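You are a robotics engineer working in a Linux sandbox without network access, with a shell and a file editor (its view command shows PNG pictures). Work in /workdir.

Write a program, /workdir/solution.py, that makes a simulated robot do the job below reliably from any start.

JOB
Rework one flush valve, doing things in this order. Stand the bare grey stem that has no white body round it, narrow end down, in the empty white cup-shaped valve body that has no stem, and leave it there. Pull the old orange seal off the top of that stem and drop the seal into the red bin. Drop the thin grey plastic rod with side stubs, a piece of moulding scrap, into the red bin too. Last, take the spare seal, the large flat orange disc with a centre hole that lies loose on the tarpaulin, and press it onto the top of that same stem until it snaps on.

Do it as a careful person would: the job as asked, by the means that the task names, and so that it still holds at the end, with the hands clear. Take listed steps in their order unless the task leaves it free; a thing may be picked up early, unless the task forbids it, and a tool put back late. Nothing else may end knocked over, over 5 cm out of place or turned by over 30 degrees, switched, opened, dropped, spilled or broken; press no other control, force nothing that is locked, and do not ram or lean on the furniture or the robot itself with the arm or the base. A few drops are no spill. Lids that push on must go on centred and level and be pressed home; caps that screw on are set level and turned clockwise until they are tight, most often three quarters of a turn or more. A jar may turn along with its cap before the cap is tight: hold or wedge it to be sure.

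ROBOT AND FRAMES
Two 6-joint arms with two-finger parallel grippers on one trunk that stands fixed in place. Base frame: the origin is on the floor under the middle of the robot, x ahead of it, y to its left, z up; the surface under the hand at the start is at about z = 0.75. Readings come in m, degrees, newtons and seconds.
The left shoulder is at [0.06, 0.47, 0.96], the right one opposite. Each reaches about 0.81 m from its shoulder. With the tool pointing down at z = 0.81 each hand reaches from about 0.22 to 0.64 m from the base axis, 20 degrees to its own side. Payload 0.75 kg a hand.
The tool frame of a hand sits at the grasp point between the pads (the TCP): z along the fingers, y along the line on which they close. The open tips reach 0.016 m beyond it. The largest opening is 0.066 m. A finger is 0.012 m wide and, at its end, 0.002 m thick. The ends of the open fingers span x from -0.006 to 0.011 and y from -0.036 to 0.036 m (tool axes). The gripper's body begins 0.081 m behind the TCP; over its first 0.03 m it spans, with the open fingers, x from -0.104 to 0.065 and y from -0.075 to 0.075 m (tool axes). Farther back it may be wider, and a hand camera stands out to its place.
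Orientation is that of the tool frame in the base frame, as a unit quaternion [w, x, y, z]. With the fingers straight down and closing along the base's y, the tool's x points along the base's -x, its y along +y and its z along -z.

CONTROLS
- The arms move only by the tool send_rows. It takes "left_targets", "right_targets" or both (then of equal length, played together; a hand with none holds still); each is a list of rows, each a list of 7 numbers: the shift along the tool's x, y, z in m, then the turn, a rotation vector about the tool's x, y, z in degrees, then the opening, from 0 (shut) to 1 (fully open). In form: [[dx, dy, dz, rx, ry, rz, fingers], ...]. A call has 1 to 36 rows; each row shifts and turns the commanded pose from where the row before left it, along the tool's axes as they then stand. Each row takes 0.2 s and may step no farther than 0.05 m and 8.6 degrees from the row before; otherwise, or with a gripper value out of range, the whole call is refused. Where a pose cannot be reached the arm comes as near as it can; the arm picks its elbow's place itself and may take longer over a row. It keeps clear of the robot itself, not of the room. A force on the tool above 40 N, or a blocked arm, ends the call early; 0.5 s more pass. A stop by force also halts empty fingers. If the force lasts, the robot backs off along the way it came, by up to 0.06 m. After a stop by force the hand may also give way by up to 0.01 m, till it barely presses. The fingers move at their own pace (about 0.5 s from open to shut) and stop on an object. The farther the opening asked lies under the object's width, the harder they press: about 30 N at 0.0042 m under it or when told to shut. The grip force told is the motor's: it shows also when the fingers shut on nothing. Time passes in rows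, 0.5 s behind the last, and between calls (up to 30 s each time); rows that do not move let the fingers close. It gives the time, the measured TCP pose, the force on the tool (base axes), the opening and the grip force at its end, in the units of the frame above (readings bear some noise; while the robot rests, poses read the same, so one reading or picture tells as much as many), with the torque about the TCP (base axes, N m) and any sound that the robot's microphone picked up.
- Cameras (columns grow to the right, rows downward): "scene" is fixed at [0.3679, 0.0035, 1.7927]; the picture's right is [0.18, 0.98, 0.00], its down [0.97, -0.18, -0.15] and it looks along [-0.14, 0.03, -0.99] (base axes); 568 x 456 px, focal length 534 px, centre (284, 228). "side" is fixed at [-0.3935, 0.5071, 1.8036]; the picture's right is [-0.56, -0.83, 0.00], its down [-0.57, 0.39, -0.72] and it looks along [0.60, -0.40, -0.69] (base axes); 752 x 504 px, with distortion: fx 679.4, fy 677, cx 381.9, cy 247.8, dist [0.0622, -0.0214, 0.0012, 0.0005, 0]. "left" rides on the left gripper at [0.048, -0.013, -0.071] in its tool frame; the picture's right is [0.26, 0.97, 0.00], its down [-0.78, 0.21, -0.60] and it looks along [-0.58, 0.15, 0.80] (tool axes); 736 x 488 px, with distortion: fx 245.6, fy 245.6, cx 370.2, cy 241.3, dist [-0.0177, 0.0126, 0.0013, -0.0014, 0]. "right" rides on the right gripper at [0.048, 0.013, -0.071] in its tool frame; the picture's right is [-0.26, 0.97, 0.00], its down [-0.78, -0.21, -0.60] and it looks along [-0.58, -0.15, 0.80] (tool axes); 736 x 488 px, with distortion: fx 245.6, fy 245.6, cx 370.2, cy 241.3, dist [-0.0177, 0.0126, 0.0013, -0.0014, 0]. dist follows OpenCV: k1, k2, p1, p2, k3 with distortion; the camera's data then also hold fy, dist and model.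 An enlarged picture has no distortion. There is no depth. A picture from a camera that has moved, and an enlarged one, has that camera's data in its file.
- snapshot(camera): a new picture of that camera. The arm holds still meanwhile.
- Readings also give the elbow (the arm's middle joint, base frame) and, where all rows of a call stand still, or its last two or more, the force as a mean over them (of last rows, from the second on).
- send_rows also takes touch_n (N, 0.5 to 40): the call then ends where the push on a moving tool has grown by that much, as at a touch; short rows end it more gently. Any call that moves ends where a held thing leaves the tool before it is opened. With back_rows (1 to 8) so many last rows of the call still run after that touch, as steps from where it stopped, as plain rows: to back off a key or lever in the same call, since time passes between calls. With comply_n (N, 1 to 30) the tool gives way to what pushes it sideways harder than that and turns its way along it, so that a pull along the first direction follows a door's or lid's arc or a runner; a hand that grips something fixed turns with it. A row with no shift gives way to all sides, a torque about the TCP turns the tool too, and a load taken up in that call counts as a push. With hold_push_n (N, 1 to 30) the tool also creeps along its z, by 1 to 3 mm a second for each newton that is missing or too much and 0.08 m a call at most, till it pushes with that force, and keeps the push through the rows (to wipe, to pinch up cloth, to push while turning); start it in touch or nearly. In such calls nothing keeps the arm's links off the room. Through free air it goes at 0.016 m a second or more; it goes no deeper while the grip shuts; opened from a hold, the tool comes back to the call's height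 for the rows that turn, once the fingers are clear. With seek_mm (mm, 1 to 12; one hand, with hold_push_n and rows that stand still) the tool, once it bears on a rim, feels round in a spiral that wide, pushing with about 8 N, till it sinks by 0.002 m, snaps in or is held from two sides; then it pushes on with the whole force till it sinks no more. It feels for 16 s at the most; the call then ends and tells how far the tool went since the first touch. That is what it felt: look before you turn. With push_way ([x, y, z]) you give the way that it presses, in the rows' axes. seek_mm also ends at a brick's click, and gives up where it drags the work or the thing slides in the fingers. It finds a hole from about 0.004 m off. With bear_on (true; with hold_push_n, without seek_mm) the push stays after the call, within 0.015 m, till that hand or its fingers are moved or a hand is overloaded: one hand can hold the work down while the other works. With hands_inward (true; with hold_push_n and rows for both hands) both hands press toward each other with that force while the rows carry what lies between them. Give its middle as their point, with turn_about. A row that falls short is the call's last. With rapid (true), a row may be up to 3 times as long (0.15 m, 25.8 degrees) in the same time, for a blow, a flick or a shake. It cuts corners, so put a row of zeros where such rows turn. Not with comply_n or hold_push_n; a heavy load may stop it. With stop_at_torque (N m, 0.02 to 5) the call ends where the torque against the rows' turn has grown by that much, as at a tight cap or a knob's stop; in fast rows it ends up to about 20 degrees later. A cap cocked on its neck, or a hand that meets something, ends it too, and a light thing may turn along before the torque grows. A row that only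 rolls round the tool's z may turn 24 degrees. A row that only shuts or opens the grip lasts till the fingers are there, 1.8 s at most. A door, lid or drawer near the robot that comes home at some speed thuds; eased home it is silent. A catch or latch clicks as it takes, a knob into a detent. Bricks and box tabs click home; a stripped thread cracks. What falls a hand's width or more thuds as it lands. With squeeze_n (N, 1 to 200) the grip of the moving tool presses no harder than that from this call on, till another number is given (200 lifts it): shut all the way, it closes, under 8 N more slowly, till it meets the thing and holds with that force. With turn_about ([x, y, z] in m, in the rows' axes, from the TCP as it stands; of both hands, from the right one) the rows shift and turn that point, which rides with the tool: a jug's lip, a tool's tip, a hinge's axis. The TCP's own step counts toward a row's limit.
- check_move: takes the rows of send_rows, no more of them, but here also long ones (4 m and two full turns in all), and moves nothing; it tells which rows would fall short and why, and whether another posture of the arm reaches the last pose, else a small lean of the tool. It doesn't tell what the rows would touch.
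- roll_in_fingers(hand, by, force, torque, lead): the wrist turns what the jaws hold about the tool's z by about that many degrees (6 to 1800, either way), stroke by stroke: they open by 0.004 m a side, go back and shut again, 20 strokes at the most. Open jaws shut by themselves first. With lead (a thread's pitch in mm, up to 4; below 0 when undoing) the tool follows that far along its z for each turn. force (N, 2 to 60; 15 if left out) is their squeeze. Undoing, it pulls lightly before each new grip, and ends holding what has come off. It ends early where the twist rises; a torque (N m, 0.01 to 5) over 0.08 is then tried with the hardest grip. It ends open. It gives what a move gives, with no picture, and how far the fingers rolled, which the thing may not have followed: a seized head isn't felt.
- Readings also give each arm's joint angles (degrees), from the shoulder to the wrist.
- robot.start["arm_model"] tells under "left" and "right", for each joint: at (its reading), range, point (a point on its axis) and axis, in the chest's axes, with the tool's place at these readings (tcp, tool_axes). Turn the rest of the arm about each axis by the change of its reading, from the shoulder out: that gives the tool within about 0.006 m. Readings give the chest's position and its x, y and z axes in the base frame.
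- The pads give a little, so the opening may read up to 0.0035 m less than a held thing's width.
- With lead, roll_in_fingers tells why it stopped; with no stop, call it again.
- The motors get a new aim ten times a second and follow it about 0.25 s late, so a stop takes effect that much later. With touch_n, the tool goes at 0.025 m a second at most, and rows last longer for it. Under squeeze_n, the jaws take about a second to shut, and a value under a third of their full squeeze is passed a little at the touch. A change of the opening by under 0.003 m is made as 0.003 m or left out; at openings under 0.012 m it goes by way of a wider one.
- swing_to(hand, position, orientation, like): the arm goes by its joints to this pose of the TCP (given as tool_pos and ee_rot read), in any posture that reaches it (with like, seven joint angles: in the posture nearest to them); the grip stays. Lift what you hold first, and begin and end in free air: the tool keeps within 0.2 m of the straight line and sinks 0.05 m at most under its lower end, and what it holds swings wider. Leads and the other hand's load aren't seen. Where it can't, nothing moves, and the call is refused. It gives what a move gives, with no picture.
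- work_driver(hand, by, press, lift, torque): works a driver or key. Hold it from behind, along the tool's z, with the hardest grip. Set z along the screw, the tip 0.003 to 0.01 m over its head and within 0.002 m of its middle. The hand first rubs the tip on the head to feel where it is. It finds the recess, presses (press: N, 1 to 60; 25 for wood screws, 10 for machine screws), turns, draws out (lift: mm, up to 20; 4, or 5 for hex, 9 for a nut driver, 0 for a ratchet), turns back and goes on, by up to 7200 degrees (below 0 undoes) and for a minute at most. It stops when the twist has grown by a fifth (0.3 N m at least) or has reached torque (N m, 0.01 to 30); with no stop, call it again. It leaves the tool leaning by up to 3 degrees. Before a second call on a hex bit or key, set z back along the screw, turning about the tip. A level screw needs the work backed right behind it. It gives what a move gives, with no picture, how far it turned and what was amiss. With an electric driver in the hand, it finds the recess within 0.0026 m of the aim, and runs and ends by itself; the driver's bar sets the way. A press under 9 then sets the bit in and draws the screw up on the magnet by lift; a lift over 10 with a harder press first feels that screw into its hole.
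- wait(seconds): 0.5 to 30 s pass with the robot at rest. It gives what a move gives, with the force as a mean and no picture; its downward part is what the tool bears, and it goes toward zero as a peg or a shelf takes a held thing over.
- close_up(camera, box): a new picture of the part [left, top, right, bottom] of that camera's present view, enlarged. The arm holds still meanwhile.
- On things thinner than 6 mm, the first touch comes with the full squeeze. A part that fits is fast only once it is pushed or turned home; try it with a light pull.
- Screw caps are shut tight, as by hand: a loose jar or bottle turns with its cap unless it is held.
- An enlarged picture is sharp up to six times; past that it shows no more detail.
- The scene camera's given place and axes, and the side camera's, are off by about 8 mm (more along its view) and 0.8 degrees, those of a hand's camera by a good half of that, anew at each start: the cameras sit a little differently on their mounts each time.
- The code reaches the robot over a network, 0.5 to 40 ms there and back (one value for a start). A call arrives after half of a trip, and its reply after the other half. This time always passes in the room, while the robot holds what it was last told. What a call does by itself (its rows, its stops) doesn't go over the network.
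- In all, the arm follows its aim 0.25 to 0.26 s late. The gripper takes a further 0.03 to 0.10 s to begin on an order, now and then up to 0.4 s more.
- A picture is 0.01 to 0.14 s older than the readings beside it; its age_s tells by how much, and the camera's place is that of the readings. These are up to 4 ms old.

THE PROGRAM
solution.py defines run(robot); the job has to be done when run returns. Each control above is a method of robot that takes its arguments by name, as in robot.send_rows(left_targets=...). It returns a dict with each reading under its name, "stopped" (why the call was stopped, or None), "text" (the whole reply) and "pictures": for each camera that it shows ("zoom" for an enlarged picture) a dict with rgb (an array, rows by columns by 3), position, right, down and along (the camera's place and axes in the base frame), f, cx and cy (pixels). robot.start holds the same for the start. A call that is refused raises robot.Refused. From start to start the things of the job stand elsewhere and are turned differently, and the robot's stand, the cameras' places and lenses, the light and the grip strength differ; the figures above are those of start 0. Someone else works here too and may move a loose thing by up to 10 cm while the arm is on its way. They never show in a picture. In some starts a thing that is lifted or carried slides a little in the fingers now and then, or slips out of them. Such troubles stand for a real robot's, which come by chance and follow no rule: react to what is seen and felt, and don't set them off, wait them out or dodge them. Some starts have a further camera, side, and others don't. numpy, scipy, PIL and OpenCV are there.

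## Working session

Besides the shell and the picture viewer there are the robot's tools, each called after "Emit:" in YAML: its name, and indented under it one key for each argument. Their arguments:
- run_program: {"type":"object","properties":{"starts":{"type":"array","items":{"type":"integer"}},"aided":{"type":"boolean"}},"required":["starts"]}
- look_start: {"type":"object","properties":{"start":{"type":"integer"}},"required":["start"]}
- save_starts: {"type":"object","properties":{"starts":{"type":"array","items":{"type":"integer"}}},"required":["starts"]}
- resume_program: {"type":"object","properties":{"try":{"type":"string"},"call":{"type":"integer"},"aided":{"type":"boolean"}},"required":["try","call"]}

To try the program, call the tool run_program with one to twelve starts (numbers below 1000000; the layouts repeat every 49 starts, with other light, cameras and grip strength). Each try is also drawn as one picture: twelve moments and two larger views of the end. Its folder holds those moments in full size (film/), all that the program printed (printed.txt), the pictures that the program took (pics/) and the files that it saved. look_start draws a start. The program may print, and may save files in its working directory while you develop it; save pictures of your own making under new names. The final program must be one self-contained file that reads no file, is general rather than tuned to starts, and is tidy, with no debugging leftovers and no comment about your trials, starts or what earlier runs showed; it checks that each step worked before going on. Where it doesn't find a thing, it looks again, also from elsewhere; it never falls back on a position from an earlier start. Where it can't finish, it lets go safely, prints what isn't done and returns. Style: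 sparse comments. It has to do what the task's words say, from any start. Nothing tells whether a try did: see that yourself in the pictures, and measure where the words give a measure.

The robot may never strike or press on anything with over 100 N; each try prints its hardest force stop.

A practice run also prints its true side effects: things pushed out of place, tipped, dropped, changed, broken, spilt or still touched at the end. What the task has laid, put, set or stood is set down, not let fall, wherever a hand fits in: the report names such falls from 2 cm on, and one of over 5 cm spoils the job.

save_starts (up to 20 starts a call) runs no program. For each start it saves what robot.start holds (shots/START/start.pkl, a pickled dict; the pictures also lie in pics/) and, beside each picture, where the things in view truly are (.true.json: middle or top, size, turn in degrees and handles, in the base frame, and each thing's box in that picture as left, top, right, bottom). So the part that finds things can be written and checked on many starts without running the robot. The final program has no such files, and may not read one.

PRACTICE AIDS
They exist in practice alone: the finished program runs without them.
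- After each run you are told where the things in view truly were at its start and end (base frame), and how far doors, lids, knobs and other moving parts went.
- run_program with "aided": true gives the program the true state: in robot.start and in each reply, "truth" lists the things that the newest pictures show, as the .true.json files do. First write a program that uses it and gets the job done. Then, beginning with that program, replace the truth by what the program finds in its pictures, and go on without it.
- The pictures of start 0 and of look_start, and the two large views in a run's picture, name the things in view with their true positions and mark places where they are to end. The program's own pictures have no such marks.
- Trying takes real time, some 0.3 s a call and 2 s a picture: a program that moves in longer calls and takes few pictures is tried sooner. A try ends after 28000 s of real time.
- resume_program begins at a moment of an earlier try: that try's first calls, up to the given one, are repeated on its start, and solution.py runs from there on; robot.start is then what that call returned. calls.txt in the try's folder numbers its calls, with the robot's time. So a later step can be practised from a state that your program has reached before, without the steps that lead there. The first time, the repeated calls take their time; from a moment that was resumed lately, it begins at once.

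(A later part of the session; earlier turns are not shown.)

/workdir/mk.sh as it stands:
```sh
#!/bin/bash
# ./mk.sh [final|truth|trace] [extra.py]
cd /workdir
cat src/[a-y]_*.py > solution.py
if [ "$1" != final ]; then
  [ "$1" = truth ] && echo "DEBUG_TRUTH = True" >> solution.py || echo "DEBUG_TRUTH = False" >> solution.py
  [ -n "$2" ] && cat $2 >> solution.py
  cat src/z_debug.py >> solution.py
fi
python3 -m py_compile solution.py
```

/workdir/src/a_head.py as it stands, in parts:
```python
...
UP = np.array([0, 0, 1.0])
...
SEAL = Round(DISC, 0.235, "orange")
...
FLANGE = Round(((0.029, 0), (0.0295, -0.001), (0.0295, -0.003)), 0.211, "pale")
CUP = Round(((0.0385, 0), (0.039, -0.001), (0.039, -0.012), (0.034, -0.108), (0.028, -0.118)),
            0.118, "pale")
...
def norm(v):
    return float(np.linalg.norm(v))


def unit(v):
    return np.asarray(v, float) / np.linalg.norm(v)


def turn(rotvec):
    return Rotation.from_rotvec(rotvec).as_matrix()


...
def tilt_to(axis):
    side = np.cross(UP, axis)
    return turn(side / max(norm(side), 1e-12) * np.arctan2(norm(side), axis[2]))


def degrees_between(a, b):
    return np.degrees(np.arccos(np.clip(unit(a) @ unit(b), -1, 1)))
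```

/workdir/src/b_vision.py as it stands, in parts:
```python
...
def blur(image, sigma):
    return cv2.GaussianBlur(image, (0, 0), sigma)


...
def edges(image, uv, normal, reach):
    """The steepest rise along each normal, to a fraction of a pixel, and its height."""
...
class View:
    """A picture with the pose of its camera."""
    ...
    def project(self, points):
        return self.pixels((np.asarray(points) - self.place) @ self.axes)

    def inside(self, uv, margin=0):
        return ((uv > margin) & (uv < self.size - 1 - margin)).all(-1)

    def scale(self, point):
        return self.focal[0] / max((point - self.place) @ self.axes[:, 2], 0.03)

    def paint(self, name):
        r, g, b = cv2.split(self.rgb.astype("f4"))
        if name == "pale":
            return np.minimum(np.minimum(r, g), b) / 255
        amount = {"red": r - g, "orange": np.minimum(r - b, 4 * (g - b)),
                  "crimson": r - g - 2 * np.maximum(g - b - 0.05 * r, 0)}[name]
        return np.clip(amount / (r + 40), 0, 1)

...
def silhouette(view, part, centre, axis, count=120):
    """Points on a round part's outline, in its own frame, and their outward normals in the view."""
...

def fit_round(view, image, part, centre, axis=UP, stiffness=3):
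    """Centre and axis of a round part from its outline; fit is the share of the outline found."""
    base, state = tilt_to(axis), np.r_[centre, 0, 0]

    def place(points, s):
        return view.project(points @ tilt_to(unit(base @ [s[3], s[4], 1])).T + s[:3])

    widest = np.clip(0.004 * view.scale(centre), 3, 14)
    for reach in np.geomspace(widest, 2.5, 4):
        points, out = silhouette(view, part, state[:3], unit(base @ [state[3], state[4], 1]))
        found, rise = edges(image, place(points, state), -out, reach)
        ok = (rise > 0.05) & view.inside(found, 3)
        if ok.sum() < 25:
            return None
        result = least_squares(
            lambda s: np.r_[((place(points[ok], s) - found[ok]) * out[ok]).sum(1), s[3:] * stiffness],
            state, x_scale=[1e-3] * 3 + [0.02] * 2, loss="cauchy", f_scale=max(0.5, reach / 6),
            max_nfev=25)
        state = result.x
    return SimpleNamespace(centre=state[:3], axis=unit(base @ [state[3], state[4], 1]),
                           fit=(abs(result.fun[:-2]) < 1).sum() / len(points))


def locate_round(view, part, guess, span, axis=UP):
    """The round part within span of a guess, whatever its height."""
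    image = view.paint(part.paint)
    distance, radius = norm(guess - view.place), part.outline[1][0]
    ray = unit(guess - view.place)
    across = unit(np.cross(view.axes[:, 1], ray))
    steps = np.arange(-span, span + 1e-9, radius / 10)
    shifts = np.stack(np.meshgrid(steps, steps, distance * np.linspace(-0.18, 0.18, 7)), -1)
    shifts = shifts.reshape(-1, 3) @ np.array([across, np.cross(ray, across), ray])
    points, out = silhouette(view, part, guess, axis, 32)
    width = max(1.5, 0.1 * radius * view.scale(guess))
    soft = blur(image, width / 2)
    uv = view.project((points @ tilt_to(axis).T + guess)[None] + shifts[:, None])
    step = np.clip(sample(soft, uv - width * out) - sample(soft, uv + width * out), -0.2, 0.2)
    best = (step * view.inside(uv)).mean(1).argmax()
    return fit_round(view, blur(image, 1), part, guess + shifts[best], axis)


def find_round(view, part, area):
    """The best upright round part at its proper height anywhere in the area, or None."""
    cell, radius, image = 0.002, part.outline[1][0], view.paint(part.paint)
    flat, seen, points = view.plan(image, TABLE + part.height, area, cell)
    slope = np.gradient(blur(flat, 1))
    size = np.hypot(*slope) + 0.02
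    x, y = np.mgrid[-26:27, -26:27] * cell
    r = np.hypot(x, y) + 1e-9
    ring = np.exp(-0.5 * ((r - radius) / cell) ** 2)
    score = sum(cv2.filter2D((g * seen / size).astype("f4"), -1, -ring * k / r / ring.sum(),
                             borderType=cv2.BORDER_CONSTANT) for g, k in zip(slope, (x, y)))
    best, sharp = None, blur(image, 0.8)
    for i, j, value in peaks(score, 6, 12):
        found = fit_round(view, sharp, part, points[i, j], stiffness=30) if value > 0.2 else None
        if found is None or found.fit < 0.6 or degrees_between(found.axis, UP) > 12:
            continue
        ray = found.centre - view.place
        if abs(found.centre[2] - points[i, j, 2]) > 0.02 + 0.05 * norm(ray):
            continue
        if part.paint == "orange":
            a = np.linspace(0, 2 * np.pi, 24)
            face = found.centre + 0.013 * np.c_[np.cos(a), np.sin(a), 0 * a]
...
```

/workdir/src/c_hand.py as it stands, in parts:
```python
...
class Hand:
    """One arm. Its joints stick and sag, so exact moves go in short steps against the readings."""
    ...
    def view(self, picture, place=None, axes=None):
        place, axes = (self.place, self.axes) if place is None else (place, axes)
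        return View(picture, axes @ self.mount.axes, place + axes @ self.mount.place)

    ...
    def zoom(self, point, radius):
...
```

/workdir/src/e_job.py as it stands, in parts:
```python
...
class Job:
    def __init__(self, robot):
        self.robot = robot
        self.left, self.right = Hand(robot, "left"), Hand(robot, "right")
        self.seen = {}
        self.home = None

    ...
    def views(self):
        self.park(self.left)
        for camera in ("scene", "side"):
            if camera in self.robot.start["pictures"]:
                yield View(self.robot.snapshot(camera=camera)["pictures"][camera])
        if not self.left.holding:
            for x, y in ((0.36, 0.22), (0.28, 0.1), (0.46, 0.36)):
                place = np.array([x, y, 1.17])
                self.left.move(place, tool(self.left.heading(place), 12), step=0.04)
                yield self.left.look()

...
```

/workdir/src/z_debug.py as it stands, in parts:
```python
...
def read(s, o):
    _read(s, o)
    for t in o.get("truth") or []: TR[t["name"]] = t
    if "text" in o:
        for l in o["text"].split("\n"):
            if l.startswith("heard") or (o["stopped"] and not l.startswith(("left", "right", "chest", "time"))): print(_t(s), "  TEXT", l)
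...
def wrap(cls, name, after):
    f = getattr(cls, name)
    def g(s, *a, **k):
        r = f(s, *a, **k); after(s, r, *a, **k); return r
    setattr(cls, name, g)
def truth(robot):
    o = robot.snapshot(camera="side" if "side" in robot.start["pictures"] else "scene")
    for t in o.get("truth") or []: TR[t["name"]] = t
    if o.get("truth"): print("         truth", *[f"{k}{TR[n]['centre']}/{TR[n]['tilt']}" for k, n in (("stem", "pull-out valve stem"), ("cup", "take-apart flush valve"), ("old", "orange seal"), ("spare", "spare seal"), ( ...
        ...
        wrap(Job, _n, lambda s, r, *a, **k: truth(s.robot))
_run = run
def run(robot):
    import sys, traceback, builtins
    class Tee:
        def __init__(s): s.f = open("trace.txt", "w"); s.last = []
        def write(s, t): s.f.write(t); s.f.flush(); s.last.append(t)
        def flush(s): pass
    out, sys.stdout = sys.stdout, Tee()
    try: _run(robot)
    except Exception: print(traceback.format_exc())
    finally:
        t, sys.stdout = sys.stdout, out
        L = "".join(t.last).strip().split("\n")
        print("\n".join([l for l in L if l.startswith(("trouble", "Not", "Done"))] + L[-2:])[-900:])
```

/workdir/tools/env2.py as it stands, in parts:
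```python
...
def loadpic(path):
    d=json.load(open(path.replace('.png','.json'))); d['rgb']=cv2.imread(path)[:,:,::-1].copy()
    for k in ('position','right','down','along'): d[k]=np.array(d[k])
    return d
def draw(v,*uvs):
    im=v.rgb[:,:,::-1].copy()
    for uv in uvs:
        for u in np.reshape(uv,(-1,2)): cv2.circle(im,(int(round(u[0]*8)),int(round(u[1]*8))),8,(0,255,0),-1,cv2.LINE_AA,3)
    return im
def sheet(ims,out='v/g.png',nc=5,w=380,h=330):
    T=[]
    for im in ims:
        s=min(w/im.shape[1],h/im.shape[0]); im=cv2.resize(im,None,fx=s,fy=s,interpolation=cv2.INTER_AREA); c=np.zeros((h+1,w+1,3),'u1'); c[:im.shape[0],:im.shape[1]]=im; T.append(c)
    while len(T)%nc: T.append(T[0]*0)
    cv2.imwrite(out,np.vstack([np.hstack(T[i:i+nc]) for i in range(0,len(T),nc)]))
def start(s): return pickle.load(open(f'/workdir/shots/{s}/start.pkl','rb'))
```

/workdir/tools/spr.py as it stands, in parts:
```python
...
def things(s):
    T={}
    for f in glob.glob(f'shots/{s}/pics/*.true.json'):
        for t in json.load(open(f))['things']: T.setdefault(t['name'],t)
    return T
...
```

View /workdir/runs/019_start0/pics/246_zoom.png

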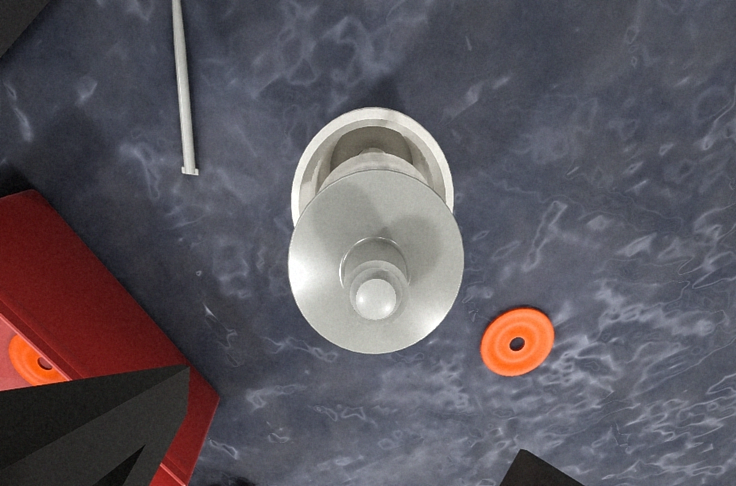

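```bash
cd /workdir && cat tools/env2.py; cat runs/019_start0/pics/246_zoom.json | head -50 | tr -d ' \n'; echo; cat > /tmp/t.py <<'E'
exec(open('tools/env2.py').read())
pic=loadpic('runs/019_start0/pics/246_zoom.png')
v=View(pic)
g=np.array([0.3324,0.201,0.9627])
f=locate_round(v,FLANGE,g,0.045)
print(f)
E
python3 /tmp/t.py
```

```text
import os,json,pickle,glob,sys
sys.path.insert(0,'/workdir')
for _f in sorted(glob.glob('/workdir/src/[a-y]_*.py')): exec(open(_f).read())
np.set_printoptions(precision=4,suppress=True,linewidth=200)
from tools.spr import things
def loadpic(path):
    d=json.load(open(path.replace('.png','.json'))); d['rgb']=cv2.imread(path)[:,:,::-1].copy()
    for k in ('position','right','down','along'): d[k]=np.array(d[k])
    return d
def draw(v,*uvs):
    im=v.rgb[:,:,::-1].copy()
    for uv in uvs:
        for u in np.reshape(uv,(-1,2)): cv2.circle(im,(int(round(u[0]*8)),int(round(u[1]*8))),8,(0,255,0),-1,cv2.LINE_AA,3)
    return im
def sheet(ims,out='v/g.png',nc=5,w=380,h=330):
    T=[]
    for im in ims:
        s=min(w/im.shape[1],h/im.shape[0]); im=cv2.resize(im,None,fx=s,fy=s,interpolation=cv2.INTER_AREA); c=np.zeros((h+1,w+1,3),'u1'); c[:im.shape[0],:im.shape[1]]=im; T.append(c)
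    while len(T)%nc: T.append(T[0]*0)
    cv2.imwrite(out,np.vstack([np.hstack(T[i:i+nc]) for i in range(0,len(T),nc)]))
def start(s): return pickle.load(open(f'/workdir/shots/{s}/start.pkl','rb'))
{"position":[0.2855,0.2285,1.1349],"right":[0.5033,0.8632,-0.0393],"down":[0.6478,-0.347,0.6781],"along":[0.5717,-0.3668,-0.7339],"f":491.2,"cx":352.5,"cy":486.9,"age_s":0.044}
namespace(centre=array([0.332 , 0.2011, 0.9686]), axis=array([-0.3888,  0.0138,  0.9212]), fit=np.float64(0.5083333333333333))
```

```bash
cd /workdir && python3 - <<'E'
p='src/b_vision.py'; s=open(p).read()
old=s[s.index('def fit_round'):s.index('def locate_round')]
new='''def fit_round(view, image, part, centre, axis=UP, rigid=0):
    """Centre and axis of a round part from its outline; fit is the share of the outline found.

    The axis is kept as given for the first rigid of the five passes."""
    base, state = tilt_to(axis), np.r_[centre, 0, 0]

    def place(points, s):
        return view.project(points @ tilt_to(unit(base @ [s[3], s[4], 1])).T + s[:3])

    widest = np.clip(0.004 * view.scale(centre), 3, 14)
    for k, reach in enumerate([*np.geomspace(widest, 2.5, 4), 2.5]):
        points, out = silhouette(view, part, state[:3], unit(base @ [state[3], state[4], 1]))
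        found, rise = edges(image, place(points, state), -out, reach)
        ok = (rise > 0.04) & view.inside(found, 3)
        if ok.sum() < 25:
            return None
        free = np.array([1, 1, 1, k >= rigid, k >= rigid])
        result = least_squares(
            lambda s: np.r_[((place(points[ok], s * free) - found[ok]) * out[ok]).sum(1), s[3:] * 3],
            state, x_scale=[1e-3] * 3 + [0.02] * 2, loss="cauchy", f_scale=max(0.5, reach / 6),
            max_nfev=25)
        state = result.x * free
    return SimpleNamespace(centre=state[:3], axis=unit(base @ [state[3], state[4], 1]),
                           fit=(abs(result.fun[:-2]) < 1).sum() / len(points))


'''
s=s.replace(old,new)
s=s.replace('''    return fit_round(view, blur(image, 1), part, guess + shifts[best], axis)
''','''    fits = [fit_round(view, blur(image, 1), part, guess + shifts[best], axis, rigid) for rigid in (3, 0)]
    return max(filter(None, fits), key=lambda found: found.fit, default=None)
''')
s=s.replace("points[i, j], stiffness=30)","points[i, j], rigid=2)")
open(p,'w').write(s)
E
cat > /tmp/t.py <<'E'
exec(open('tools/env2.py').read())
pic=loadpic('runs/019_start0/pics/246_zoom.png')
v=View(pic)
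g=np.array([0.3324,0.201,0.9627])
f=locate_round(v,FLANGE,g,0.045)
print(f)
pts,_=silhouette(v,FLANGE,f.centre,f.axis,60)
im=draw(v,v.project(pts@tilt_to(f.axis).T+f.centre))
cv2.imwrite('v/g.png',cv2.resize(im[90:380,230:520],None,fx=2.5,fy=2.5,interpolation=cv2.INTER_CUBIC))
E
python3 /tmp/t.py; cat tools/t_round.py
```

```text
namespace(centre=array([0.3375, 0.1991, 0.9647]), axis=array([0.0122, 0.0091, 0.9999]), fit=np.float64(0.8833333333333333))
exec(open('/workdir/tools/env2.py').read())
from multiprocessing import Pool
import time
def one(s):
    d=start(s); T=things(s); S=np.array(T['orange seal']['centre']); out=[]
    for cam in ('scene','side','left','right'):
        v=View(d['pictures'][cam])
        for n,part,P in (('seal',SEAL,S),('spare',SPARE,S+[.07,.12,-.233]),('cup',CUP,S+[-.08,.14,-.117])):
            f=find_round(v,part,BENCH)
            out.append((s,cam,n,None if f is None else (norm(f.centre-P),f.fit,f.rank,f.centre)))
    return out
if __name__=='__main__':
    t=time.time(); R=sum(Pool(os.cpu_count()).map(one,range(60)),[]); print(time.time()-t,os.cpu_count())
    for cam in ('scene','side','left','right'):
        for n in ('seal','spare','cup'):
            r=[x for x in R if x[1]==cam and x[2]==n]; good=[x[3] for x in r if x[3] and x[3][0]<.07]
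            print(cam,n,'good',len(good),'maxerr %.3f minfit %.2f minrank %.2f'%(max(g[0] for g in good),min(g[1] for g in good),min(g[2] for g in good)) if good else '','none',[x[0] for x in r if not x[3]] if cam=='scene' else '','wrong',[(x[0],round(x[3][1],2),round(x[3][2],2)) for x in r if x[3] and x[3][0]>=.07])
```

View /workdir/v/g.png

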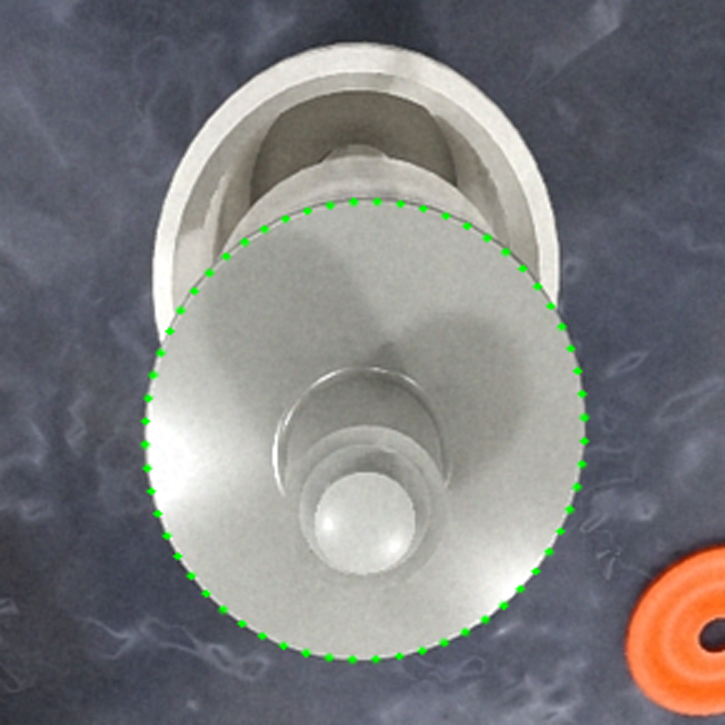

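```bash
cd /workdir && ./mk.sh truth && (python3 tools/t_round.py > /tmp/t_round.txt 2>&1 &)
```

```text
(no output)
```

Emit:
run_program:
  starts: [0]
  aided: true

```text
start 0: the program ran to its end; ended at 180 s after 217 calls; force stops 0; side effects: open valve was pushed out of place; picture: runs/020_start0/film.png
truly, at the start (base frame, m): pull-out valve stem middle [0.43, 0.13, 0.869], turned -90.0 degrees; take-apart flush valve middle [0.35, 0.27, 0.809], turned -90.0 degrees; orange seal middle [0.43, 0.13, 0.985], turned -90.0 degrees; reject bin middle [0.32, -0.12, 0.812], turned 0.0 degrees; plastic sprue middle [0.235, 0.135, 0.753], turned 142.0 degrees; spare seal middle [0.5, 0.25, 0.752], turned -90.0 degrees; rubber washer middle [0.527, -0.063, 0.79], turned 25.0 degrees; rubber washer middle [0.507, -0.086, 0.778], turned 122.0 degrees; rubber washer middle [0.514, -0.092, 0.778], turned 87.0 degrees; rubber washer middle [0.538, -0.055, 0.789], turned 144.0 degrees; rubber washer middle [0.521, -0.102, 0.779], turned 82.0 degrees; rubber washer middle [0.527, -0.111, 0.779], turned -179.0 degrees; rubber washer middle [0.536, -0.123, 0.778], turned -121.0 degrees; torn rubber washer middle [0.622, 0.537, 0.786], turned 17.0 degrees; valve base middle [0.622, 0.534, 0.785], turned 17.0 degrees; rubber washer middle [0.589, -0.084, 0.806], turned -51.0 degrees
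truly, at the end (base frame, m): pull-out valve stem middle [0.337, 0.211, 0.869], turned -81.0 degrees; take-apart flush valve middle [0.337, 0.21, 0.809], turned -92.0 degrees; orange seal middle [0.312, -0.094, 0.756], turned -103.0 degrees; reject bin middle [0.32, -0.12, 0.813], turned 0.0 degrees; plastic sprue middle [0.235, 0.135, 0.753], turned 142.0 degrees; spare seal middle [0.5, 0.25, 0.752], turned -90.0 degrees; rubber washer middle [0.538, -0.055, 0.789], turned 144.0 degrees; rubber washer middle [0.527, -0.063, 0.79], turned 25.0 degrees; rubber washer middle [0.507, -0.086, 0.778], turned 122.0 degrees
truly, parts that move: valve stem slides from 0 (shut) to -32 (open) mm: 1.5 at the start, 0.4 to 1.5 on the way, 1.5 at the end
    raise Trouble(what)
<run_path>.Trouble: the cup is not under the stem
```

```bash
cd /workdir; cat /tmp/t_round.txt | cut -c1-200; cut -c1-210 runs/020_start0/trace.txt | awk '/thud/{f=1} f' | grep -v '^    [a-z~^]\|^  File'
```

```text
78.44997239112854 2
scene seal good 59 maxerr 0.028 minfit 0.85 minrank 1.56 none [14] wrong []
scene spare good 60 maxerr 0.033 minfit 0.74 minrank 1.39 none [] wrong []
scene cup good 60 maxerr 0.029 minfit 0.73 minrank 1.28 none [] wrong []
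side seal good 60 maxerr 0.025 minfit 0.93 minrank 1.69 none  wrong []
side spare good 54 maxerr 0.022 minfit 0.67 minrank 1.30 none  wrong []
side cup good 59 maxerr 0.022 minfit 0.63 minrank 1.20 none  wrong []
left seal good 7 maxerr 0.032 minfit 0.64 minrank 1.27 none  wrong []
left spare good 60 maxerr 0.060 minfit 0.79 minrank 1.57 none  wrong []
left cup good 59 maxerr 0.043 minfit 0.67 minrank 1.26 none  wrong []
right seal good 0  none  wrong []
right spare good 10 maxerr 0.053 minfit 0.66 minrank 1.28 none  wrong []
right cup good 39 maxerr 0.038 minfit 0.68 minrank 1.19 none  wrong []
 175.8 L   TEXT heard: thud
 175.8 L fingers 1 0.0661
 179.9 L locate FLANGE [0.338  0.2043 0.9636] d [5.6 1.9 0.9] n [ 2.1 -0.7] fit 0.90
 179.9 L locate CUP NONE [0.338  0.2043 0.8706]
Traceback (most recent call last):
<run_path>.Trouble: the cup is not under the stem
```

```bash
cd /workdir && ls runs/020_start0/pics | tail -4; tail -5 runs/020_start0/calls.txt | cut -c1-200; cat > /tmp/t.py <<'E'
exec(open('tools/env2.py').read())
p=sorted(glob.glob('runs/020_start0/pics/*zoom.png'))
v=View(loadpic(p[-2])); fl=locate_round(v,FLANGE,np.array([0.3324,0.201,0.9627]),0.045); print(fl)
v=View(loadpic(p[-1]))
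g=fl.centre-.093*UP
f=locate_round(v,CUP,g,0.012)
print(f)
pts,_=silhouette(v,CUP,f.centre,f.axis,60)
im=draw(v,v.project(pts@tilt_to(f.axis).T+f.centre))
cv2.imwrite('v/g.png',im)
v=View(start(14)['pictures']['scene']); S=np.array(things(14)['orange seal']['centre'])
for r in (0,2,3,5): print(fit_round(v,blur(v.paint('orange'),.8),SEAL,locate_round(v,SEAL,S,.03).centre,rigid=r),S)
E
python3 /tmp/t.py
```

```text
244_zoom.json
244_zoom.png
245_zoom.json
245_zoom.png
213 175.8 s send_rows
214 177.6 s send_rows
215 179.9 s send_rows
216 179.9 s close_up
217 180.1 s close_up
namespace(centre=array([0.3397, 0.2006, 0.9647]), axis=array([0.0108, 0.0188, 0.9998]), fit=np.float64(0.9))
namespace(centre=array([0.3389, 0.1979, 0.9126]), axis=array([-0.0141,  0.0217,  0.9997]), fit=np.float64(0.2))
namespace(centre=array([0.4322, 0.1476, 0.9835]), axis=array([ 0.0259, -0.2378,  0.971 ]), fit=np.float64(1.0)) [0.43  0.13  0.985]
namespace(centre=array([0.4322, 0.1476, 0.9837]), axis=array([ 0.0269, -0.2347,  0.9717]), fit=np.float64(1.0)) [0.43  0.13  0.985]
namespace(centre=array([0.4323, 0.1477, 0.9835]), axis=array([ 0.0312, -0.2114,  0.9769]), fit=np.float64(1.0)) [0.43  0.13  0.985]
namespace(centre=array([0.432 , 0.1474, 0.9863]), axis=array([0., 0., 1.]), fit=np.float64(1.0)) [0.43  0.13  0.985]
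```

View /workdir/v/g.png

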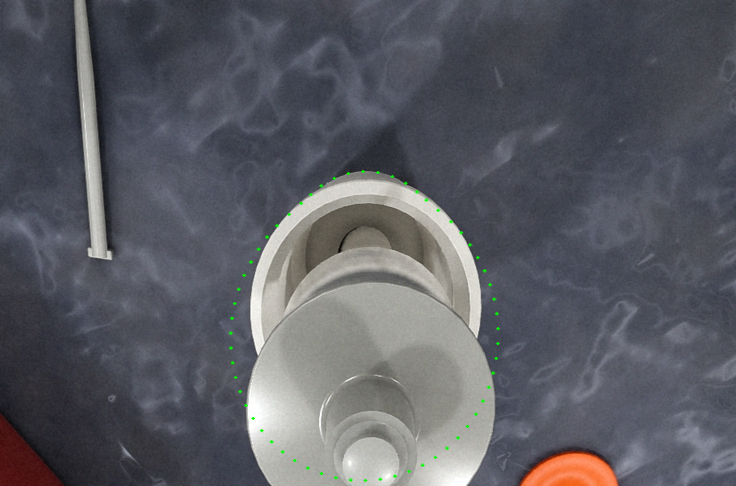

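```bash
cd /workdir && python3 - <<'E'
p='src/b_vision.py'; s=open(p).read()
s=s.replace("distance * np.linspace(-0.18, 0.18, 7)), -1)","min(0.18 * distance, span) * np.linspace(-1, 1, 7)), -1)")
s=s.replace('''        found = fit_round(view, sharp, part, points[i, j], rigid=2) if value > 0.2 else None
        if found is None or found.fit < 0.6 or degrees_between(found.axis, UP) > 12:
            continue
''','''        fits = [fit_round(view, sharp, part, points[i, j], rigid=k) for k in (5, 2) if value > 0.2]
        fits = [f for f in fits if f and f.fit > 0.6 and degrees_between(f.axis, UP) < 12]
        if not fits:
            continue
        found = max(fits, key=lambda f: f.fit)
''')
open(p,'w').write(s)
E
python3 /tmp/t.py | head -2
cat > /tmp/x.py <<'E'

def run(robot):
    job = Job.__new__(Job)
    robot.start["pictures"] = dict(robot.start["pictures"])
    for cam in ("left", "right", "scene"):
        o = robot.snapshot(camera=cam); robot.start["pictures"][cam] = o["pictures"][cam]
    print(sorted(robot.start))
E
grep -n "R mount\|L mount" runs/020_start0/trace.txt; sed -n 205,217p runs/020_start0/calls.txt; cat exp/lib.py | grep -n "def fresh" -A12; grep -n "def fresh" -A12 exp/*.py | head -30
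```

```text
namespace(centre=array([0.3397, 0.2006, 0.9647]), axis=array([0.0108, 0.0188, 0.9998]), fit=np.float64(0.9))
namespace(centre=array([0.3411, 0.1968, 0.871 ]), axis=array([-0.0294,  0.0322,  0.999 ]), fit=np.float64(0.6166666666666667))
3:   4.3 R mount [ 0.0445  0.0146 -0.0658] 0.84
6:  10.8 L mount [ 0.051  -0.0128 -0.0688] 0.91
205 163.2 s send_rows
206 164.6 s send_rows
207 167.1 s swing_to
208 169.9 s send_rows
209 169.9 s snapshot
210 170.0 s close_up
211 172.6 s send_rows
212 174.3 s send_rows
213 175.8 s send_rows
214 177.6 s send_rows
215 179.9 s send_rows
216 179.9 s close_up
217 180.1 s close_up
exp/hand.py:78:def fresh(robot):
exp/hand.py-79-    o=robot.wait(seconds=.5); o['pictures']={c:robot.snapshot(camera=c)['pictures'][c] for c in ('left','right','scene','side')}
exp/hand.py-80-    o['truth']=robot.snapshot(camera='side').get('truth'); robot.start=o
exp/hand.py-81-def track(s,p,R,step=.008,tol=(.0015,.0015,.0015),tries=12,say=True):
exp/hand.py-82-    p0=s.p.copy(); n=max(1,int(np.ceil(np.linalg.norm(p-p0)/step))); worst=np.zeros(3); tol=np.array(tol)
exp/hand.py-83-    for i in range(1,n+tries):
exp/hand.py-84-        e=p0+(p-p0)*min(1,i/n)-s.p; w=Rot.from_matrix(s.lean.T@R@s.R.T).as_rotvec()
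exp/hand.py-85-        if i>n:
exp/hand.py-86-            if (abs(e)<tol).all() and np.linalg.norm(w)<.015: break
exp/hand.py-87-            e=e*np.where(abs(e)<tol,.4,.9)
exp/hand.py-88-        if np.linalg.norm(s.cp-s.p)>.06: raise RuntimeError('far')
exp/hand.py-89-        s.send(s.rows(s.cp+e,rotv(.6*w)@s.cR,.01,3)); d=s.p-(p0+(p-p0)*min(1,i/n)); worst=np.where(abs(d)>abs(worst),d,worst)
exp/hand.py-90-    print(f'   track {n}+{i-n} err',np.round((s.p-p)*1e3,1),'worst',np.round(worst*1e3,1),'off',np.round((s.cp-s.p)*1e3,1),np.degrees(w).round(1),'F',s.F)
```

```bash
cd /workdir && python3 - <<'E'
p='src/e_job.py'; s=open(p).read()
s=s.replace('''        self.seen = {}
''','''        self.cameras = [name for name in ("scene", "side") if name in robot.start["pictures"]]
        self.seen = {}
''')
s=s.replace('''        for camera in ("scene", "side"):
            if camera in self.robot.start["pictures"]:
                yield View(self.robot.snapshot(camera=camera)["pictures"][camera])
''','''        for camera in self.cameras:
            yield View(self.robot.snapshot(camera=camera)["pictures"][camera])
''')
open(p,'w').write(s)
p='src/z_debug.py'; s=open(p).read()
s=s.replace('''    o = robot.snapshot(camera="side" if "side" in robot.start["pictures"] else "scene")''','''    o = robot.snapshot(camera=CAMS[-1])''')
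s=s.replace('''_run = run
''','''import pickle, base64, zlib, copy
CAMS = []
class Counted:
    def __init__(s, robot, n=0): s._r, s.n, s.start, s.Refused = robot, n, robot.start, robot.Refused
    def __getattr__(s, k):
        f = getattr(s._r, k)
        def g(**a):
            s.n += 1
            return f(**a)
        return g
def _state(job):
    def hand(h):
        d = {k: v for k, v in vars(h).items() if k != "robot"}
        d["picture"] = dict(d["picture"], rgb=np.zeros(d["picture"]["rgb"].shape, "u1"))
        d["reply"] = {k: v for k, v in d["reply"].items() if k != "pictures"}
        return d
    return {k: hand(v) if isinstance(v, Hand) else v for k, v in vars(job).items() if k != "robot"}
STEPS = ["prepare", "stand_stem", "pull_seal", "slide_home", "bin_sprue", "fit_spare"]
def checkpoint(name):
    def after(job, r, *a, **k):
        CAMS[:] = job.cameras
        print(f"== {name} done at call {job.robot.n}, {job.left.reply['time']:.0f} s")
        open(f"state_{name}.txt", "w").write(f"RESUME = ({name!r}, {job.robot.n}, {base64.b64encode(zlib.compress(pickle.dumps(_state(job))))!r})\\n")
    wrap(Job, name, after)
for _n in STEPS: checkpoint(_n)
if "RESUME" in globals():
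    def _init(job, robot):
        d = pickle.loads(zlib.decompress(base64.b64decode(RESUME[2])))
        for k in ("left", "right"):
            h = Hand.__new__(Hand); vars(h).update(d[k], robot=robot); d[k] = h
        vars(job).update(d, robot=robot); CAMS[:] = job.cameras
    Job.__init__ = _init
    for _n in STEPS[:STEPS.index(RESUME[0]) + 1]: setattr(Job, _n, lambda s: None)
_run = run
''')
s=s.replace("try: _run(robot)","try: _run(Counted(robot, RESUME[1] if 'RESUME' in globals() else 0))")
s=s.replace('''("trouble", "Not", "Done"))] + L[-2:])[-900:])''','''("Trouble", "Not", "Done"))] + L[-1:])[-900:])''')
open(p,'w').write(s)
E
cat > tr.sh <<'E'
#!/bin/bash
# ./tr.sh run-glob [from-regex]
for d in /workdir/runs/$1*; do echo "#### $d"; cut -c1-200 $d/trace.txt | awk -v p="${2:-.}" '$0~p{f=1} f' | grep -v '^    [a-z~^]\|^  *[~^]\|^Traceback\|in g$\|in run$'; done
E
chmod +x tr.sh; ./mk.sh truth
```

```text
(no output)
```

Emit:
run_program:
  starts: [0,1]
  aided: true

```text
start 0: the program ran to its end; ended at 212 s after 258 calls; force stops 0; side effects: none; picture: runs/021_start0/film.png
truly, at the start (base frame, m): pull-out valve stem middle [0.43, 0.13, 0.869], turned -90.0 degrees; take-apart flush valve middle [0.35, 0.27, 0.809], turned -90.0 degrees; orange seal middle [0.43, 0.13, 0.985], turned -90.0 degrees; reject bin middle [0.32, -0.12, 0.812], turned 0.0 degrees; plastic sprue middle [0.235, 0.135, 0.753], turned 142.0 degrees; spare seal middle [0.5, 0.25, 0.752], turned -90.0 degrees; rubber washer middle [0.527, -0.063, 0.79], turned 25.0 degrees; rubber washer middle [0.507, -0.086, 0.778], turned 122.0 degrees; rubber washer middle [0.514, -0.092, 0.778], turned 87.0 degrees; rubber washer middle [0.538, -0.055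, 0.789], turned 144.0 degrees; rubber washer middle [0.521, -0.102, 0.779], turned 82.0 degrees; rubber washer middle [0.527, -0.111, 0.779], turned -179.0 degrees; rubber washer middle [0.536, -0.123, 0.778], turned -121.0 degrees; torn rubber washer middle [0.622, 0.537, 0.786], turned 17.0 degrees; valve base middle [0.622, 0.534, 0.785], turned 17.0 degrees; rubber washer middle [0.589, -0.084, 0.806], turned -51.0 degrees
truly, at the end (base frame, m): pull-out valve stem middle [0.35, 0.27, 0.869], turned -81.0 degrees; take-apart flush valve middle [0.349, 0.27, 0.809], turned -93.0 degrees; orange seal middle [0.312, -0.095, 0.756], turned -103.0 degrees; reject bin middle [0.32, -0.12, 0.813], turned 0.0 degrees; plastic sprue middle [0.235, 0.135, 0.753], turned 142.0 degrees; spare seal middle [0.5, 0.25, 0.752], turned -90.0 degrees
truly, parts that move: valve stem slides from 0 (shut) to -32 (open) mm: 1.5 at the start, 0.4 to 1.5 on the way, 1.5 at the end
<run_path>.Trouble: the stem is not where it was

start 1: the program ran to its end; ended at 189 s after 229 calls; force stops 0; side effects: open valve was pushed out of place; picture: runs/021_start1/film.png
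truly, at the start (base frame, m): pull-out valve stem middle [0.43, 0.13, 0.869], turned -90.0 degrees; take-apart flush valve middle [0.35, 0.27, 0.809], turned -90.0 degrees; orange seal middle [0.43, 0.13, 0.985], turned -90.0 degrees; reject bin middle [0.32, -0.12, 0.812], turned 0.0 degrees; plastic sprue middle [0.249, 0.179, 0.753], turned 6.0 degrees; spare seal middle [0.5, 0.25, 0.752], turned -90.0 degrees; rubber washer middle [0.527, -0.063, 0.79], turned 25.0 degrees; rubber washer middle [0.507, -0.086, 0.778], turned 122.0 degrees; rubber washer middle [0.514, -0.092, 0.778], turned 87.0 degrees; rubber washer middle [0.538, -0.054, 0.789], turned 144.0 degrees; rubber washer middle [0.521, -0.102, 0.779], turned 82.0 degrees; rubber washer middle [0.527, -0.11, 0.779], turned -179.0 degrees; rubber washer middle [0.536, -0.123, 0.778], turned -121.0 degrees; rubber washer middle [0.589, -0.084, 0.806], turned -51.0 degrees; rubber washer middle [0.548, -0.133, 0.776], turned -64.0 degrees; rubber washer middle [0.562, -0.089, 0.774], turned -118.0 degrees
truly, at the end (base frame, m): pull-out valve stem middle [0.385, 0.182, 0.869], turned -84.0 degrees; take-apart flush valve middle [0.385, 0.182, 0.809], turned -95.0 degrees; orange seal middle [0.307, -0.064, 0.756], turned -108.0 degrees; reject bin middle [0.32, -0.12, 0.813], turned 0.0 degrees; plastic sprue middle [0.249, 0.179, 0.753], turned 6.0 degrees; spare seal middle [0.5, 0.25, 0.752], turned -90.0 degrees; rubber washer middle [0.538, -0.054, 0.789], turned 144.0 degrees; rubber washer middle [0.527, -0.063, 0.79], turned 25.0 degrees; rubber washer middle [0.507, -0.086, 0.778], turned 122.0 degrees; rubber washer middle [0.514, -0.092, 0.778], turned 87.0 degrees; rubber washer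 middle [0.562, -0.051, 0.753], turned -99.0 degrees; rubber washer middle [0.521, -0.102, 0.779], turned 82.0 degrees; rubber washer middle [0.589, -0.084, 0.806], turned -51.0 degrees; rubber washer middle [0.527, -0.11, 0.779], turned -179.0 degrees; rubber washer middle [0.562, -0.089, 0.774], turned -118.0 degrees; rubber washer middle [0.582, -0.06, 0.759], turned 46.0 degrees
truly, parts that move: valve stem slides from 0 (shut) to -32 (open) mm: 1.5 at the start, 1.5 to 1.5 on the way, 1.5 at the end
<run_path>.Trouble: the stem has moved
```

```bash
cd /workdir; ./tr.sh 021_start0 'pull_seal done'; grep == runs/021_start1/trace.txt; tail -3 runs/021_start1/trace.txt
```

```text
#### /workdir/runs/021_start0
== pull_seal done at call 202, 170 s
 172.6 L locate FLANGE [0.3335 0.2019 0.9637] d [5.4 1.2 1.1] n [ 2.1 -0.7] fit 0.89
 172.6 L locate CUP [0.3363 0.1989 0.8703] d [ 2.8 -3.  -0.4] n [-2.2  0.8] fit 0.62
         truth stem[0.333, 0.208, 0.869]/0 cup[0.333, 0.207, 0.809]/0 old[0.312, -0.095, 0.756]/0 spare[0.5, 0.25, 0.752]/0 rod[0.235, 0.135, 0.753]/0
 174.0 L locate FLANGE [0.3337 0.2014 0.9641] d [ 0.2 -0.5  0.4] n [-0.1 -0.1] fit 0.93
 178.8 L track [0.3293 0.205  1.0138] err [ 1.2  1.6 -0. ] off [-1.5 -0.8 -6.9] F [2.2 0.1 7.1]
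 178.8 L locate FLANGE [0.3323 0.2019 0.9641] d [-1.4  0.5  0.1] n [-0.1 -0.2] fit 0.88
 180.6 L track [0.3309 0.203  0.9912] err [ 0.6 -0.2  0.1] off [-1.6 -0.4 -7.9] F [ 1.7 -0.6  7.5]
 180.6 L locate FLANGE [0.3316 0.2021 0.9639] d [-0.7  0.2 -0.2] n [ 0.1 -0. ] fit 0.77
 184.4 L track [0.3338 0.2002 0.9644] err [0.2 0.1 0.1] off [-0.   0.4 -8.2] F [ 0.3 -1.9  7.4]
 185.9 L fingers 0 0.0557
 190.3 L track [0.334  0.2004 0.9671] err [-0.2  0.1 -0.9] off [ 1.2 -1.   4. ] F [-4.5  4.2 -5.6]
 200.5 L track [0.3516 0.2657 0.9662] err [-0.4 -1.6  0. ] off [-0.2  2.5  4. ] F [ 13.3 -11.    0.7]
 202.6 L bear at [0.7 0.7 1. ] free 4 F [12.3 -7.4  7.3] off [-1.2  0.6 -0. ]
 203.4 L ease [0.352  0.2647 0.9643] F [ 7.9 -5.4 -1.9]
 204.9 L fingers 1 0.0658
 210.2 L track [0.346  0.2696 1.0136] err [-1.6  0.5 -0.9] off [ 0.2 -2.1 10.8] F [  1.5  -0.1 -10.1]
 212.1 L locate FLANGE NONE [0.3493 0.2673 0.9639]
  File "solution.py", line 982, in slide_home
  File "solution.py", line 892, in slide_valve
  File "solution.py", line 872, in check_seated
  File "solution.py", line 772, in hover
  File "solution.py", line 705, in need
<run_path>.Trouble: the stem is not where it was

== prepare done at call 10, 13 s
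== stand_stem done at call 77, 68 s
== pull_seal done at call 216, 180 s
    raise Trouble(what)
<run_path>.Trouble: the stem has moved
```

```bash
cd /workdir; ./tr.sh 021_start1 'pull_seal done'; cat > /tmp/t.py <<'E'
exec(open('tools/env2.py').read())
ims=[]
for r,g in (('021_start0',[0.3493,0.2673,0.9639]),('021_start1',[.383,.177,.964])):
    p=sorted(glob.glob(f'runs/{r}/pics/*zoom.png'))
    v=View(loadpic(p[-1])); f=locate_round(v,FLANGE,np.array(g),0.045); print(f)
    pts,_=silhouette(v,FLANGE,f.centre,f.axis,60)
    ims.append(draw(v,v.project(pts@tilt_to(f.axis).T+f.centre)))
sheet(ims,nc=2,w=700,h=470)
E
python3 /tmp/t.py
```

```text
#### /workdir/runs/021_start1
== pull_seal done at call 216, 180 s
 182.4 L locate FLANGE [0.3878 0.1799 0.9636] d [2.  4.4 0.5] n [ 1.3 -0.9] fit 0.87
 182.4 L locate CUP [0.3899 0.1744 0.8697] d [ 2.  -5.5 -0.9] n [-2.3  0.6] fit 0.53
         truth stem[0.385, 0.182, 0.869]/0 cup[0.385, 0.182, 0.809]/0 old[0.307, -0.064, 0.756]/0 spare[0.5, 0.25, 0.752]/0 rod[0.249, 0.179, 0.753]/0
 183.5 L locate FLANGE [0.3869 0.1766 0.9645] d [-1.  -3.3  0.9] n [-0.4 -0.6] fit 0.89
 188.8 L track [0.3824 0.1802 1.0142] err [-0.7 -1.   0.5] off [-1.5  0.4 -6.6] F [ 0.7 -1.1  5.8]
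 188.8 L locate FLANGE NONE [0.3869 0.1766 0.9645]
  File "solution.py", line 982, in slide_home
  File "solution.py", line 885, in slide_valve
  File "solution.py", line 780, in grip_top
  File "solution.py", line 705, in need
<run_path>.Trouble: the stem has moved

namespace(centre=array([0.3549, 0.2614, 0.9651]), axis=array([0.0035, 0.0125, 0.9999]), fit=np.float64(0.9083333333333333))
namespace(centre=array([0.3747, 0.182 , 0.9701]), axis=array([ 0.0036, -0.0078,  1.    ]), fit=np.float64(0.8666666666666667))
```

View /workdir/v/g.png

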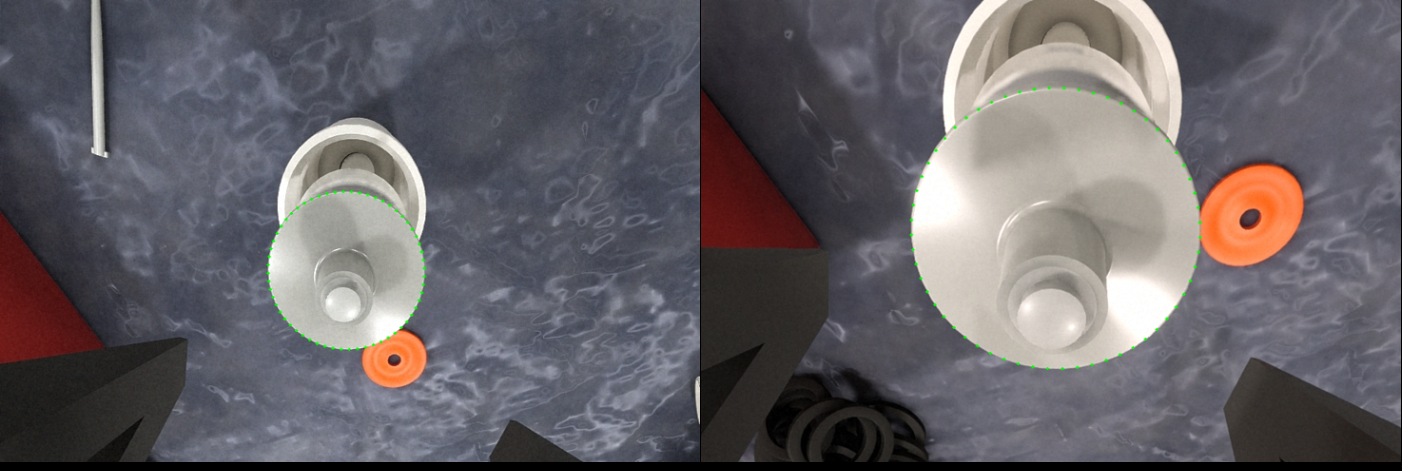

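```bash
cd /workdir && cat > tools/t_fl.py <<'E'
exec(open('/workdir/tools/env2.py').read())
import time,re
from multiprocessing import Pool
# flange pictures: (path, approximate centre)
C=[]
for r,g,ks in (('019_start0',[.337,.2,.964],[-1]),('020_start0',[.339,.2,.964],[-2]),('021_start0',[.338,.2,.964],[-6,-4,-3,-2]),('021_start0',[.354,.262,.964],[-1]),('021_start1',[.38,.18,.967],[-4,-2,-1])):
    p=sorted(glob.glob(f'runs/{r}/pics/*zoom.png'))
    C+=[(p[k],np.array(g)) for k in ks]
def one(c):
    p,g=c; pic=loadpic(p); v=View(pic); rng=np.random.default_rng(1)
    F=[locate_round(v,FLANGE,g+rng.normal(0,.004,3),.02) for _ in range(4)]
    ref=max(filter(None,F),key=lambda f:f.fit); bad=0; t=time.time()
    for k in range(16):
        span=(.045,.012)[k%2]; L=turn(rng.normal(0,(.035,.01)[k%2],3)); v2=View(pic,L@v.axes); c=v.place+L@(ref.centre-v.place)
        f=locate_round(v2,FLANGE,c+rng.uniform(-1,1,3)*span*np.array([.5,.5,.25]),span)
        bad+= f is None or f.fit<.6 or norm(f.centre-c)>.002
    return p[5:],round(ref.fit,2),bad,round((time.time()-t)/16,2)
for r in Pool(2).map(one,C): print(*r)
E
python3 tools/t_fl.py
python3 - <<'E'
p='/workdir/src/b_vision.py'; s=open(p).read()
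old=s[s.index("    best = (step * view.inside(uv)).mean(1).argmax()"):s.index("def find_round")]
new='''    score = (step * view.inside(uv)).mean(1).reshape(-1, len(depths))
    starts = shifts.reshape(-1, len(depths), 3)[score.argmax(0), np.arange(len(depths))]
    starts, sharp, fits = starts[np.argsort(-score.max(0))], blur(image, 1), []
    for shift, rigid in [(starts[0], 3), (starts[0], 0), *((start, 3) for start in starts[1:]), (0, 3)]:
        found = fit_round(view, sharp, part, guess + shift, axis, rigid)
        if found and norm(found.centre - guess) < 1.5 * span + 0.005:
            fits.append(found)
            if found.fit > 0.8:
                break
    return max(fits, key=lambda found: found.fit, default=None)


'''
s=s.replace(old,new)
s=s.replace("    shifts = np.stack(np.meshgrid(steps, steps, min(0.18 * distance, span) * np.linspace(-1, 1, 7)), -1)\n","    depths = min(0.18 * distance, span) * np.linspace(-1, 1, 7)\n    shifts = np.stack(np.meshgrid(steps, steps, depths), -1)\n")
open(p,'w').write(s)
E
echo; python3 tools/t_fl.py
```

```text
019_start0/pics/246_zoom.png 0.88 0 0.16
020_start0/pics/244_zoom.png 0.9 6 0.16
021_start0/pics/232_zoom.png 0.89 6 0.16
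021_start0/pics/236_zoom.png 0.92 0 0.1
021_start0/pics/242_zoom.png 0.86 0 0.12
021_start0/pics/245_zoom.png 0.76 0 0.13
021_start0/pics/289_zoom.png 0.91 8 0.16
021_start1/pics/246_zoom.png 0.88 0 0.13
021_start1/pics/250_zoom.png 0.91 0 0.15
021_start1/pics/258_zoom.png 0.46 16 0.16

019_start0/pics/246_zoom.png 0.88 0 0.09
020_start0/pics/244_zoom.png 0.9 0 0.14
021_start0/pics/232_zoom.png 0.89 0 0.14
021_start0/pics/236_zoom.png 0.92 0 0.07
021_start0/pics/242_zoom.png 0.86 0 0.09
021_start0/pics/245_zoom.png 0.77 0 0.44
021_start0/pics/289_zoom.png 0.91 0 0.16
021_start1/pics/246_zoom.png 0.88 0 0.08
021_start1/pics/250_zoom.png 0.91 0 0.09
021_start1/pics/258_zoom.png 0.87 1 0.25
```

```bash
cd /workdir && ./mk.sh truth runs/021_start0/state_pull_seal.txt
```

```text
(no output)
```

Emit:
resume_program:
  try: "021_start0"
  call: 202
  aided: true

```text
start 0: the program ran to its end; ended at 244 s after 91 calls; force stops 1, the hardest at 40 N; side effects: none; picture: runs/022_start0/film.png
truly, at the start (base frame, m): pull-out valve stem middle [0.43, 0.13, 0.869], turned -90.0 degrees; take-apart flush valve middle [0.35, 0.27, 0.809], turned -90.0 degrees; orange seal middle [0.43, 0.13, 0.985], turned -90.0 degrees; reject bin middle [0.32, -0.12, 0.812], turned 0.0 degrees; plastic sprue middle [0.235, 0.135, 0.753], turned 142.0 degrees; spare seal middle [0.5, 0.25, 0.752], turned -90.0 degrees; rubber washer middle [0.527, -0.063, 0.79], turned 25.0 degrees; rubber washer middle [0.507, -0.086, 0.778], turned 122.0 degrees; rubber washer middle [0.514, -0.092, 0.778], turned 87.0 degrees; rubber washer middle [0.538, -0.055, 0.789], turned 144.0 degrees; rubber washer middle [0.521, -0.102, 0.779], turned 82.0 degrees; rubber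 washer middle [0.527, -0.111, 0.779], turned -179.0 degrees; rubber washer middle [0.536, -0.123, 0.778], turned -121.0 degrees; torn rubber washer middle [0.622, 0.537, 0.786], turned 17.0 degrees; valve base middle [0.622, 0.534, 0.785], turned 17.0 degrees; rubber washer middle [0.589, -0.084, 0.806], turned -51.0 degrees
truly, at the end (base frame, m): pull-out valve stem middle [0.348, 0.271, 0.869], turned -81.0 degrees; take-apart flush valve middle [0.348, 0.27, 0.809], turned -93.0 degrees; orange seal middle [0.312, -0.095, 0.756], turned -103.0 degrees; reject bin middle [0.32, -0.12, 0.813], turned 0.0 degrees; plastic sprue middle [0.24, 0.149, 0.753], turned 179.0 degrees; spare seal middle [0.5, 0.25, 0.752], turned -90.0 degrees; rubber washer middle [0.507, -0.086, 0.778], turned 122.0 degrees; rubber washer middle [0.527, -0.063, 0.79], turned 25.0 degrees; rubber washer middle [0.538, -0.055, 0.789], turned 144.0 degrees; rubber washer middle [0.514, -0.092, 0.778], turned 87.0 degrees; rubber washer middle [0.521, -0.102, 0.779], turned 82.0 degrees; rubber washer middle [0.562, -0.051, 0.753], turned -99.0 degrees; rubber washer middle [0.527, -0.111, 0.779], turned -179.0 degrees; rubber washer middle [0.562, -0.089, 0.774], turned -118.0 degrees; rubber washer middle [0.536, -0.123, 0.778], turned -121.0 degrees; rubber washer middle [0.582, -0.06, 0.759], turned 46.0 degrees
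truly, parts that move: valve stem slides from 0 (shut) to -32 (open) mm: 1.5 at the start, 0.4 to 1.5 on the way, 1.5 at the end
<run_path>.Trouble: the left arm stopped: stopped in row 1 (left hand): the force on the tool passed its limit at 40 N (the readings are from after the stop); the commanded pose is now the measured one
```

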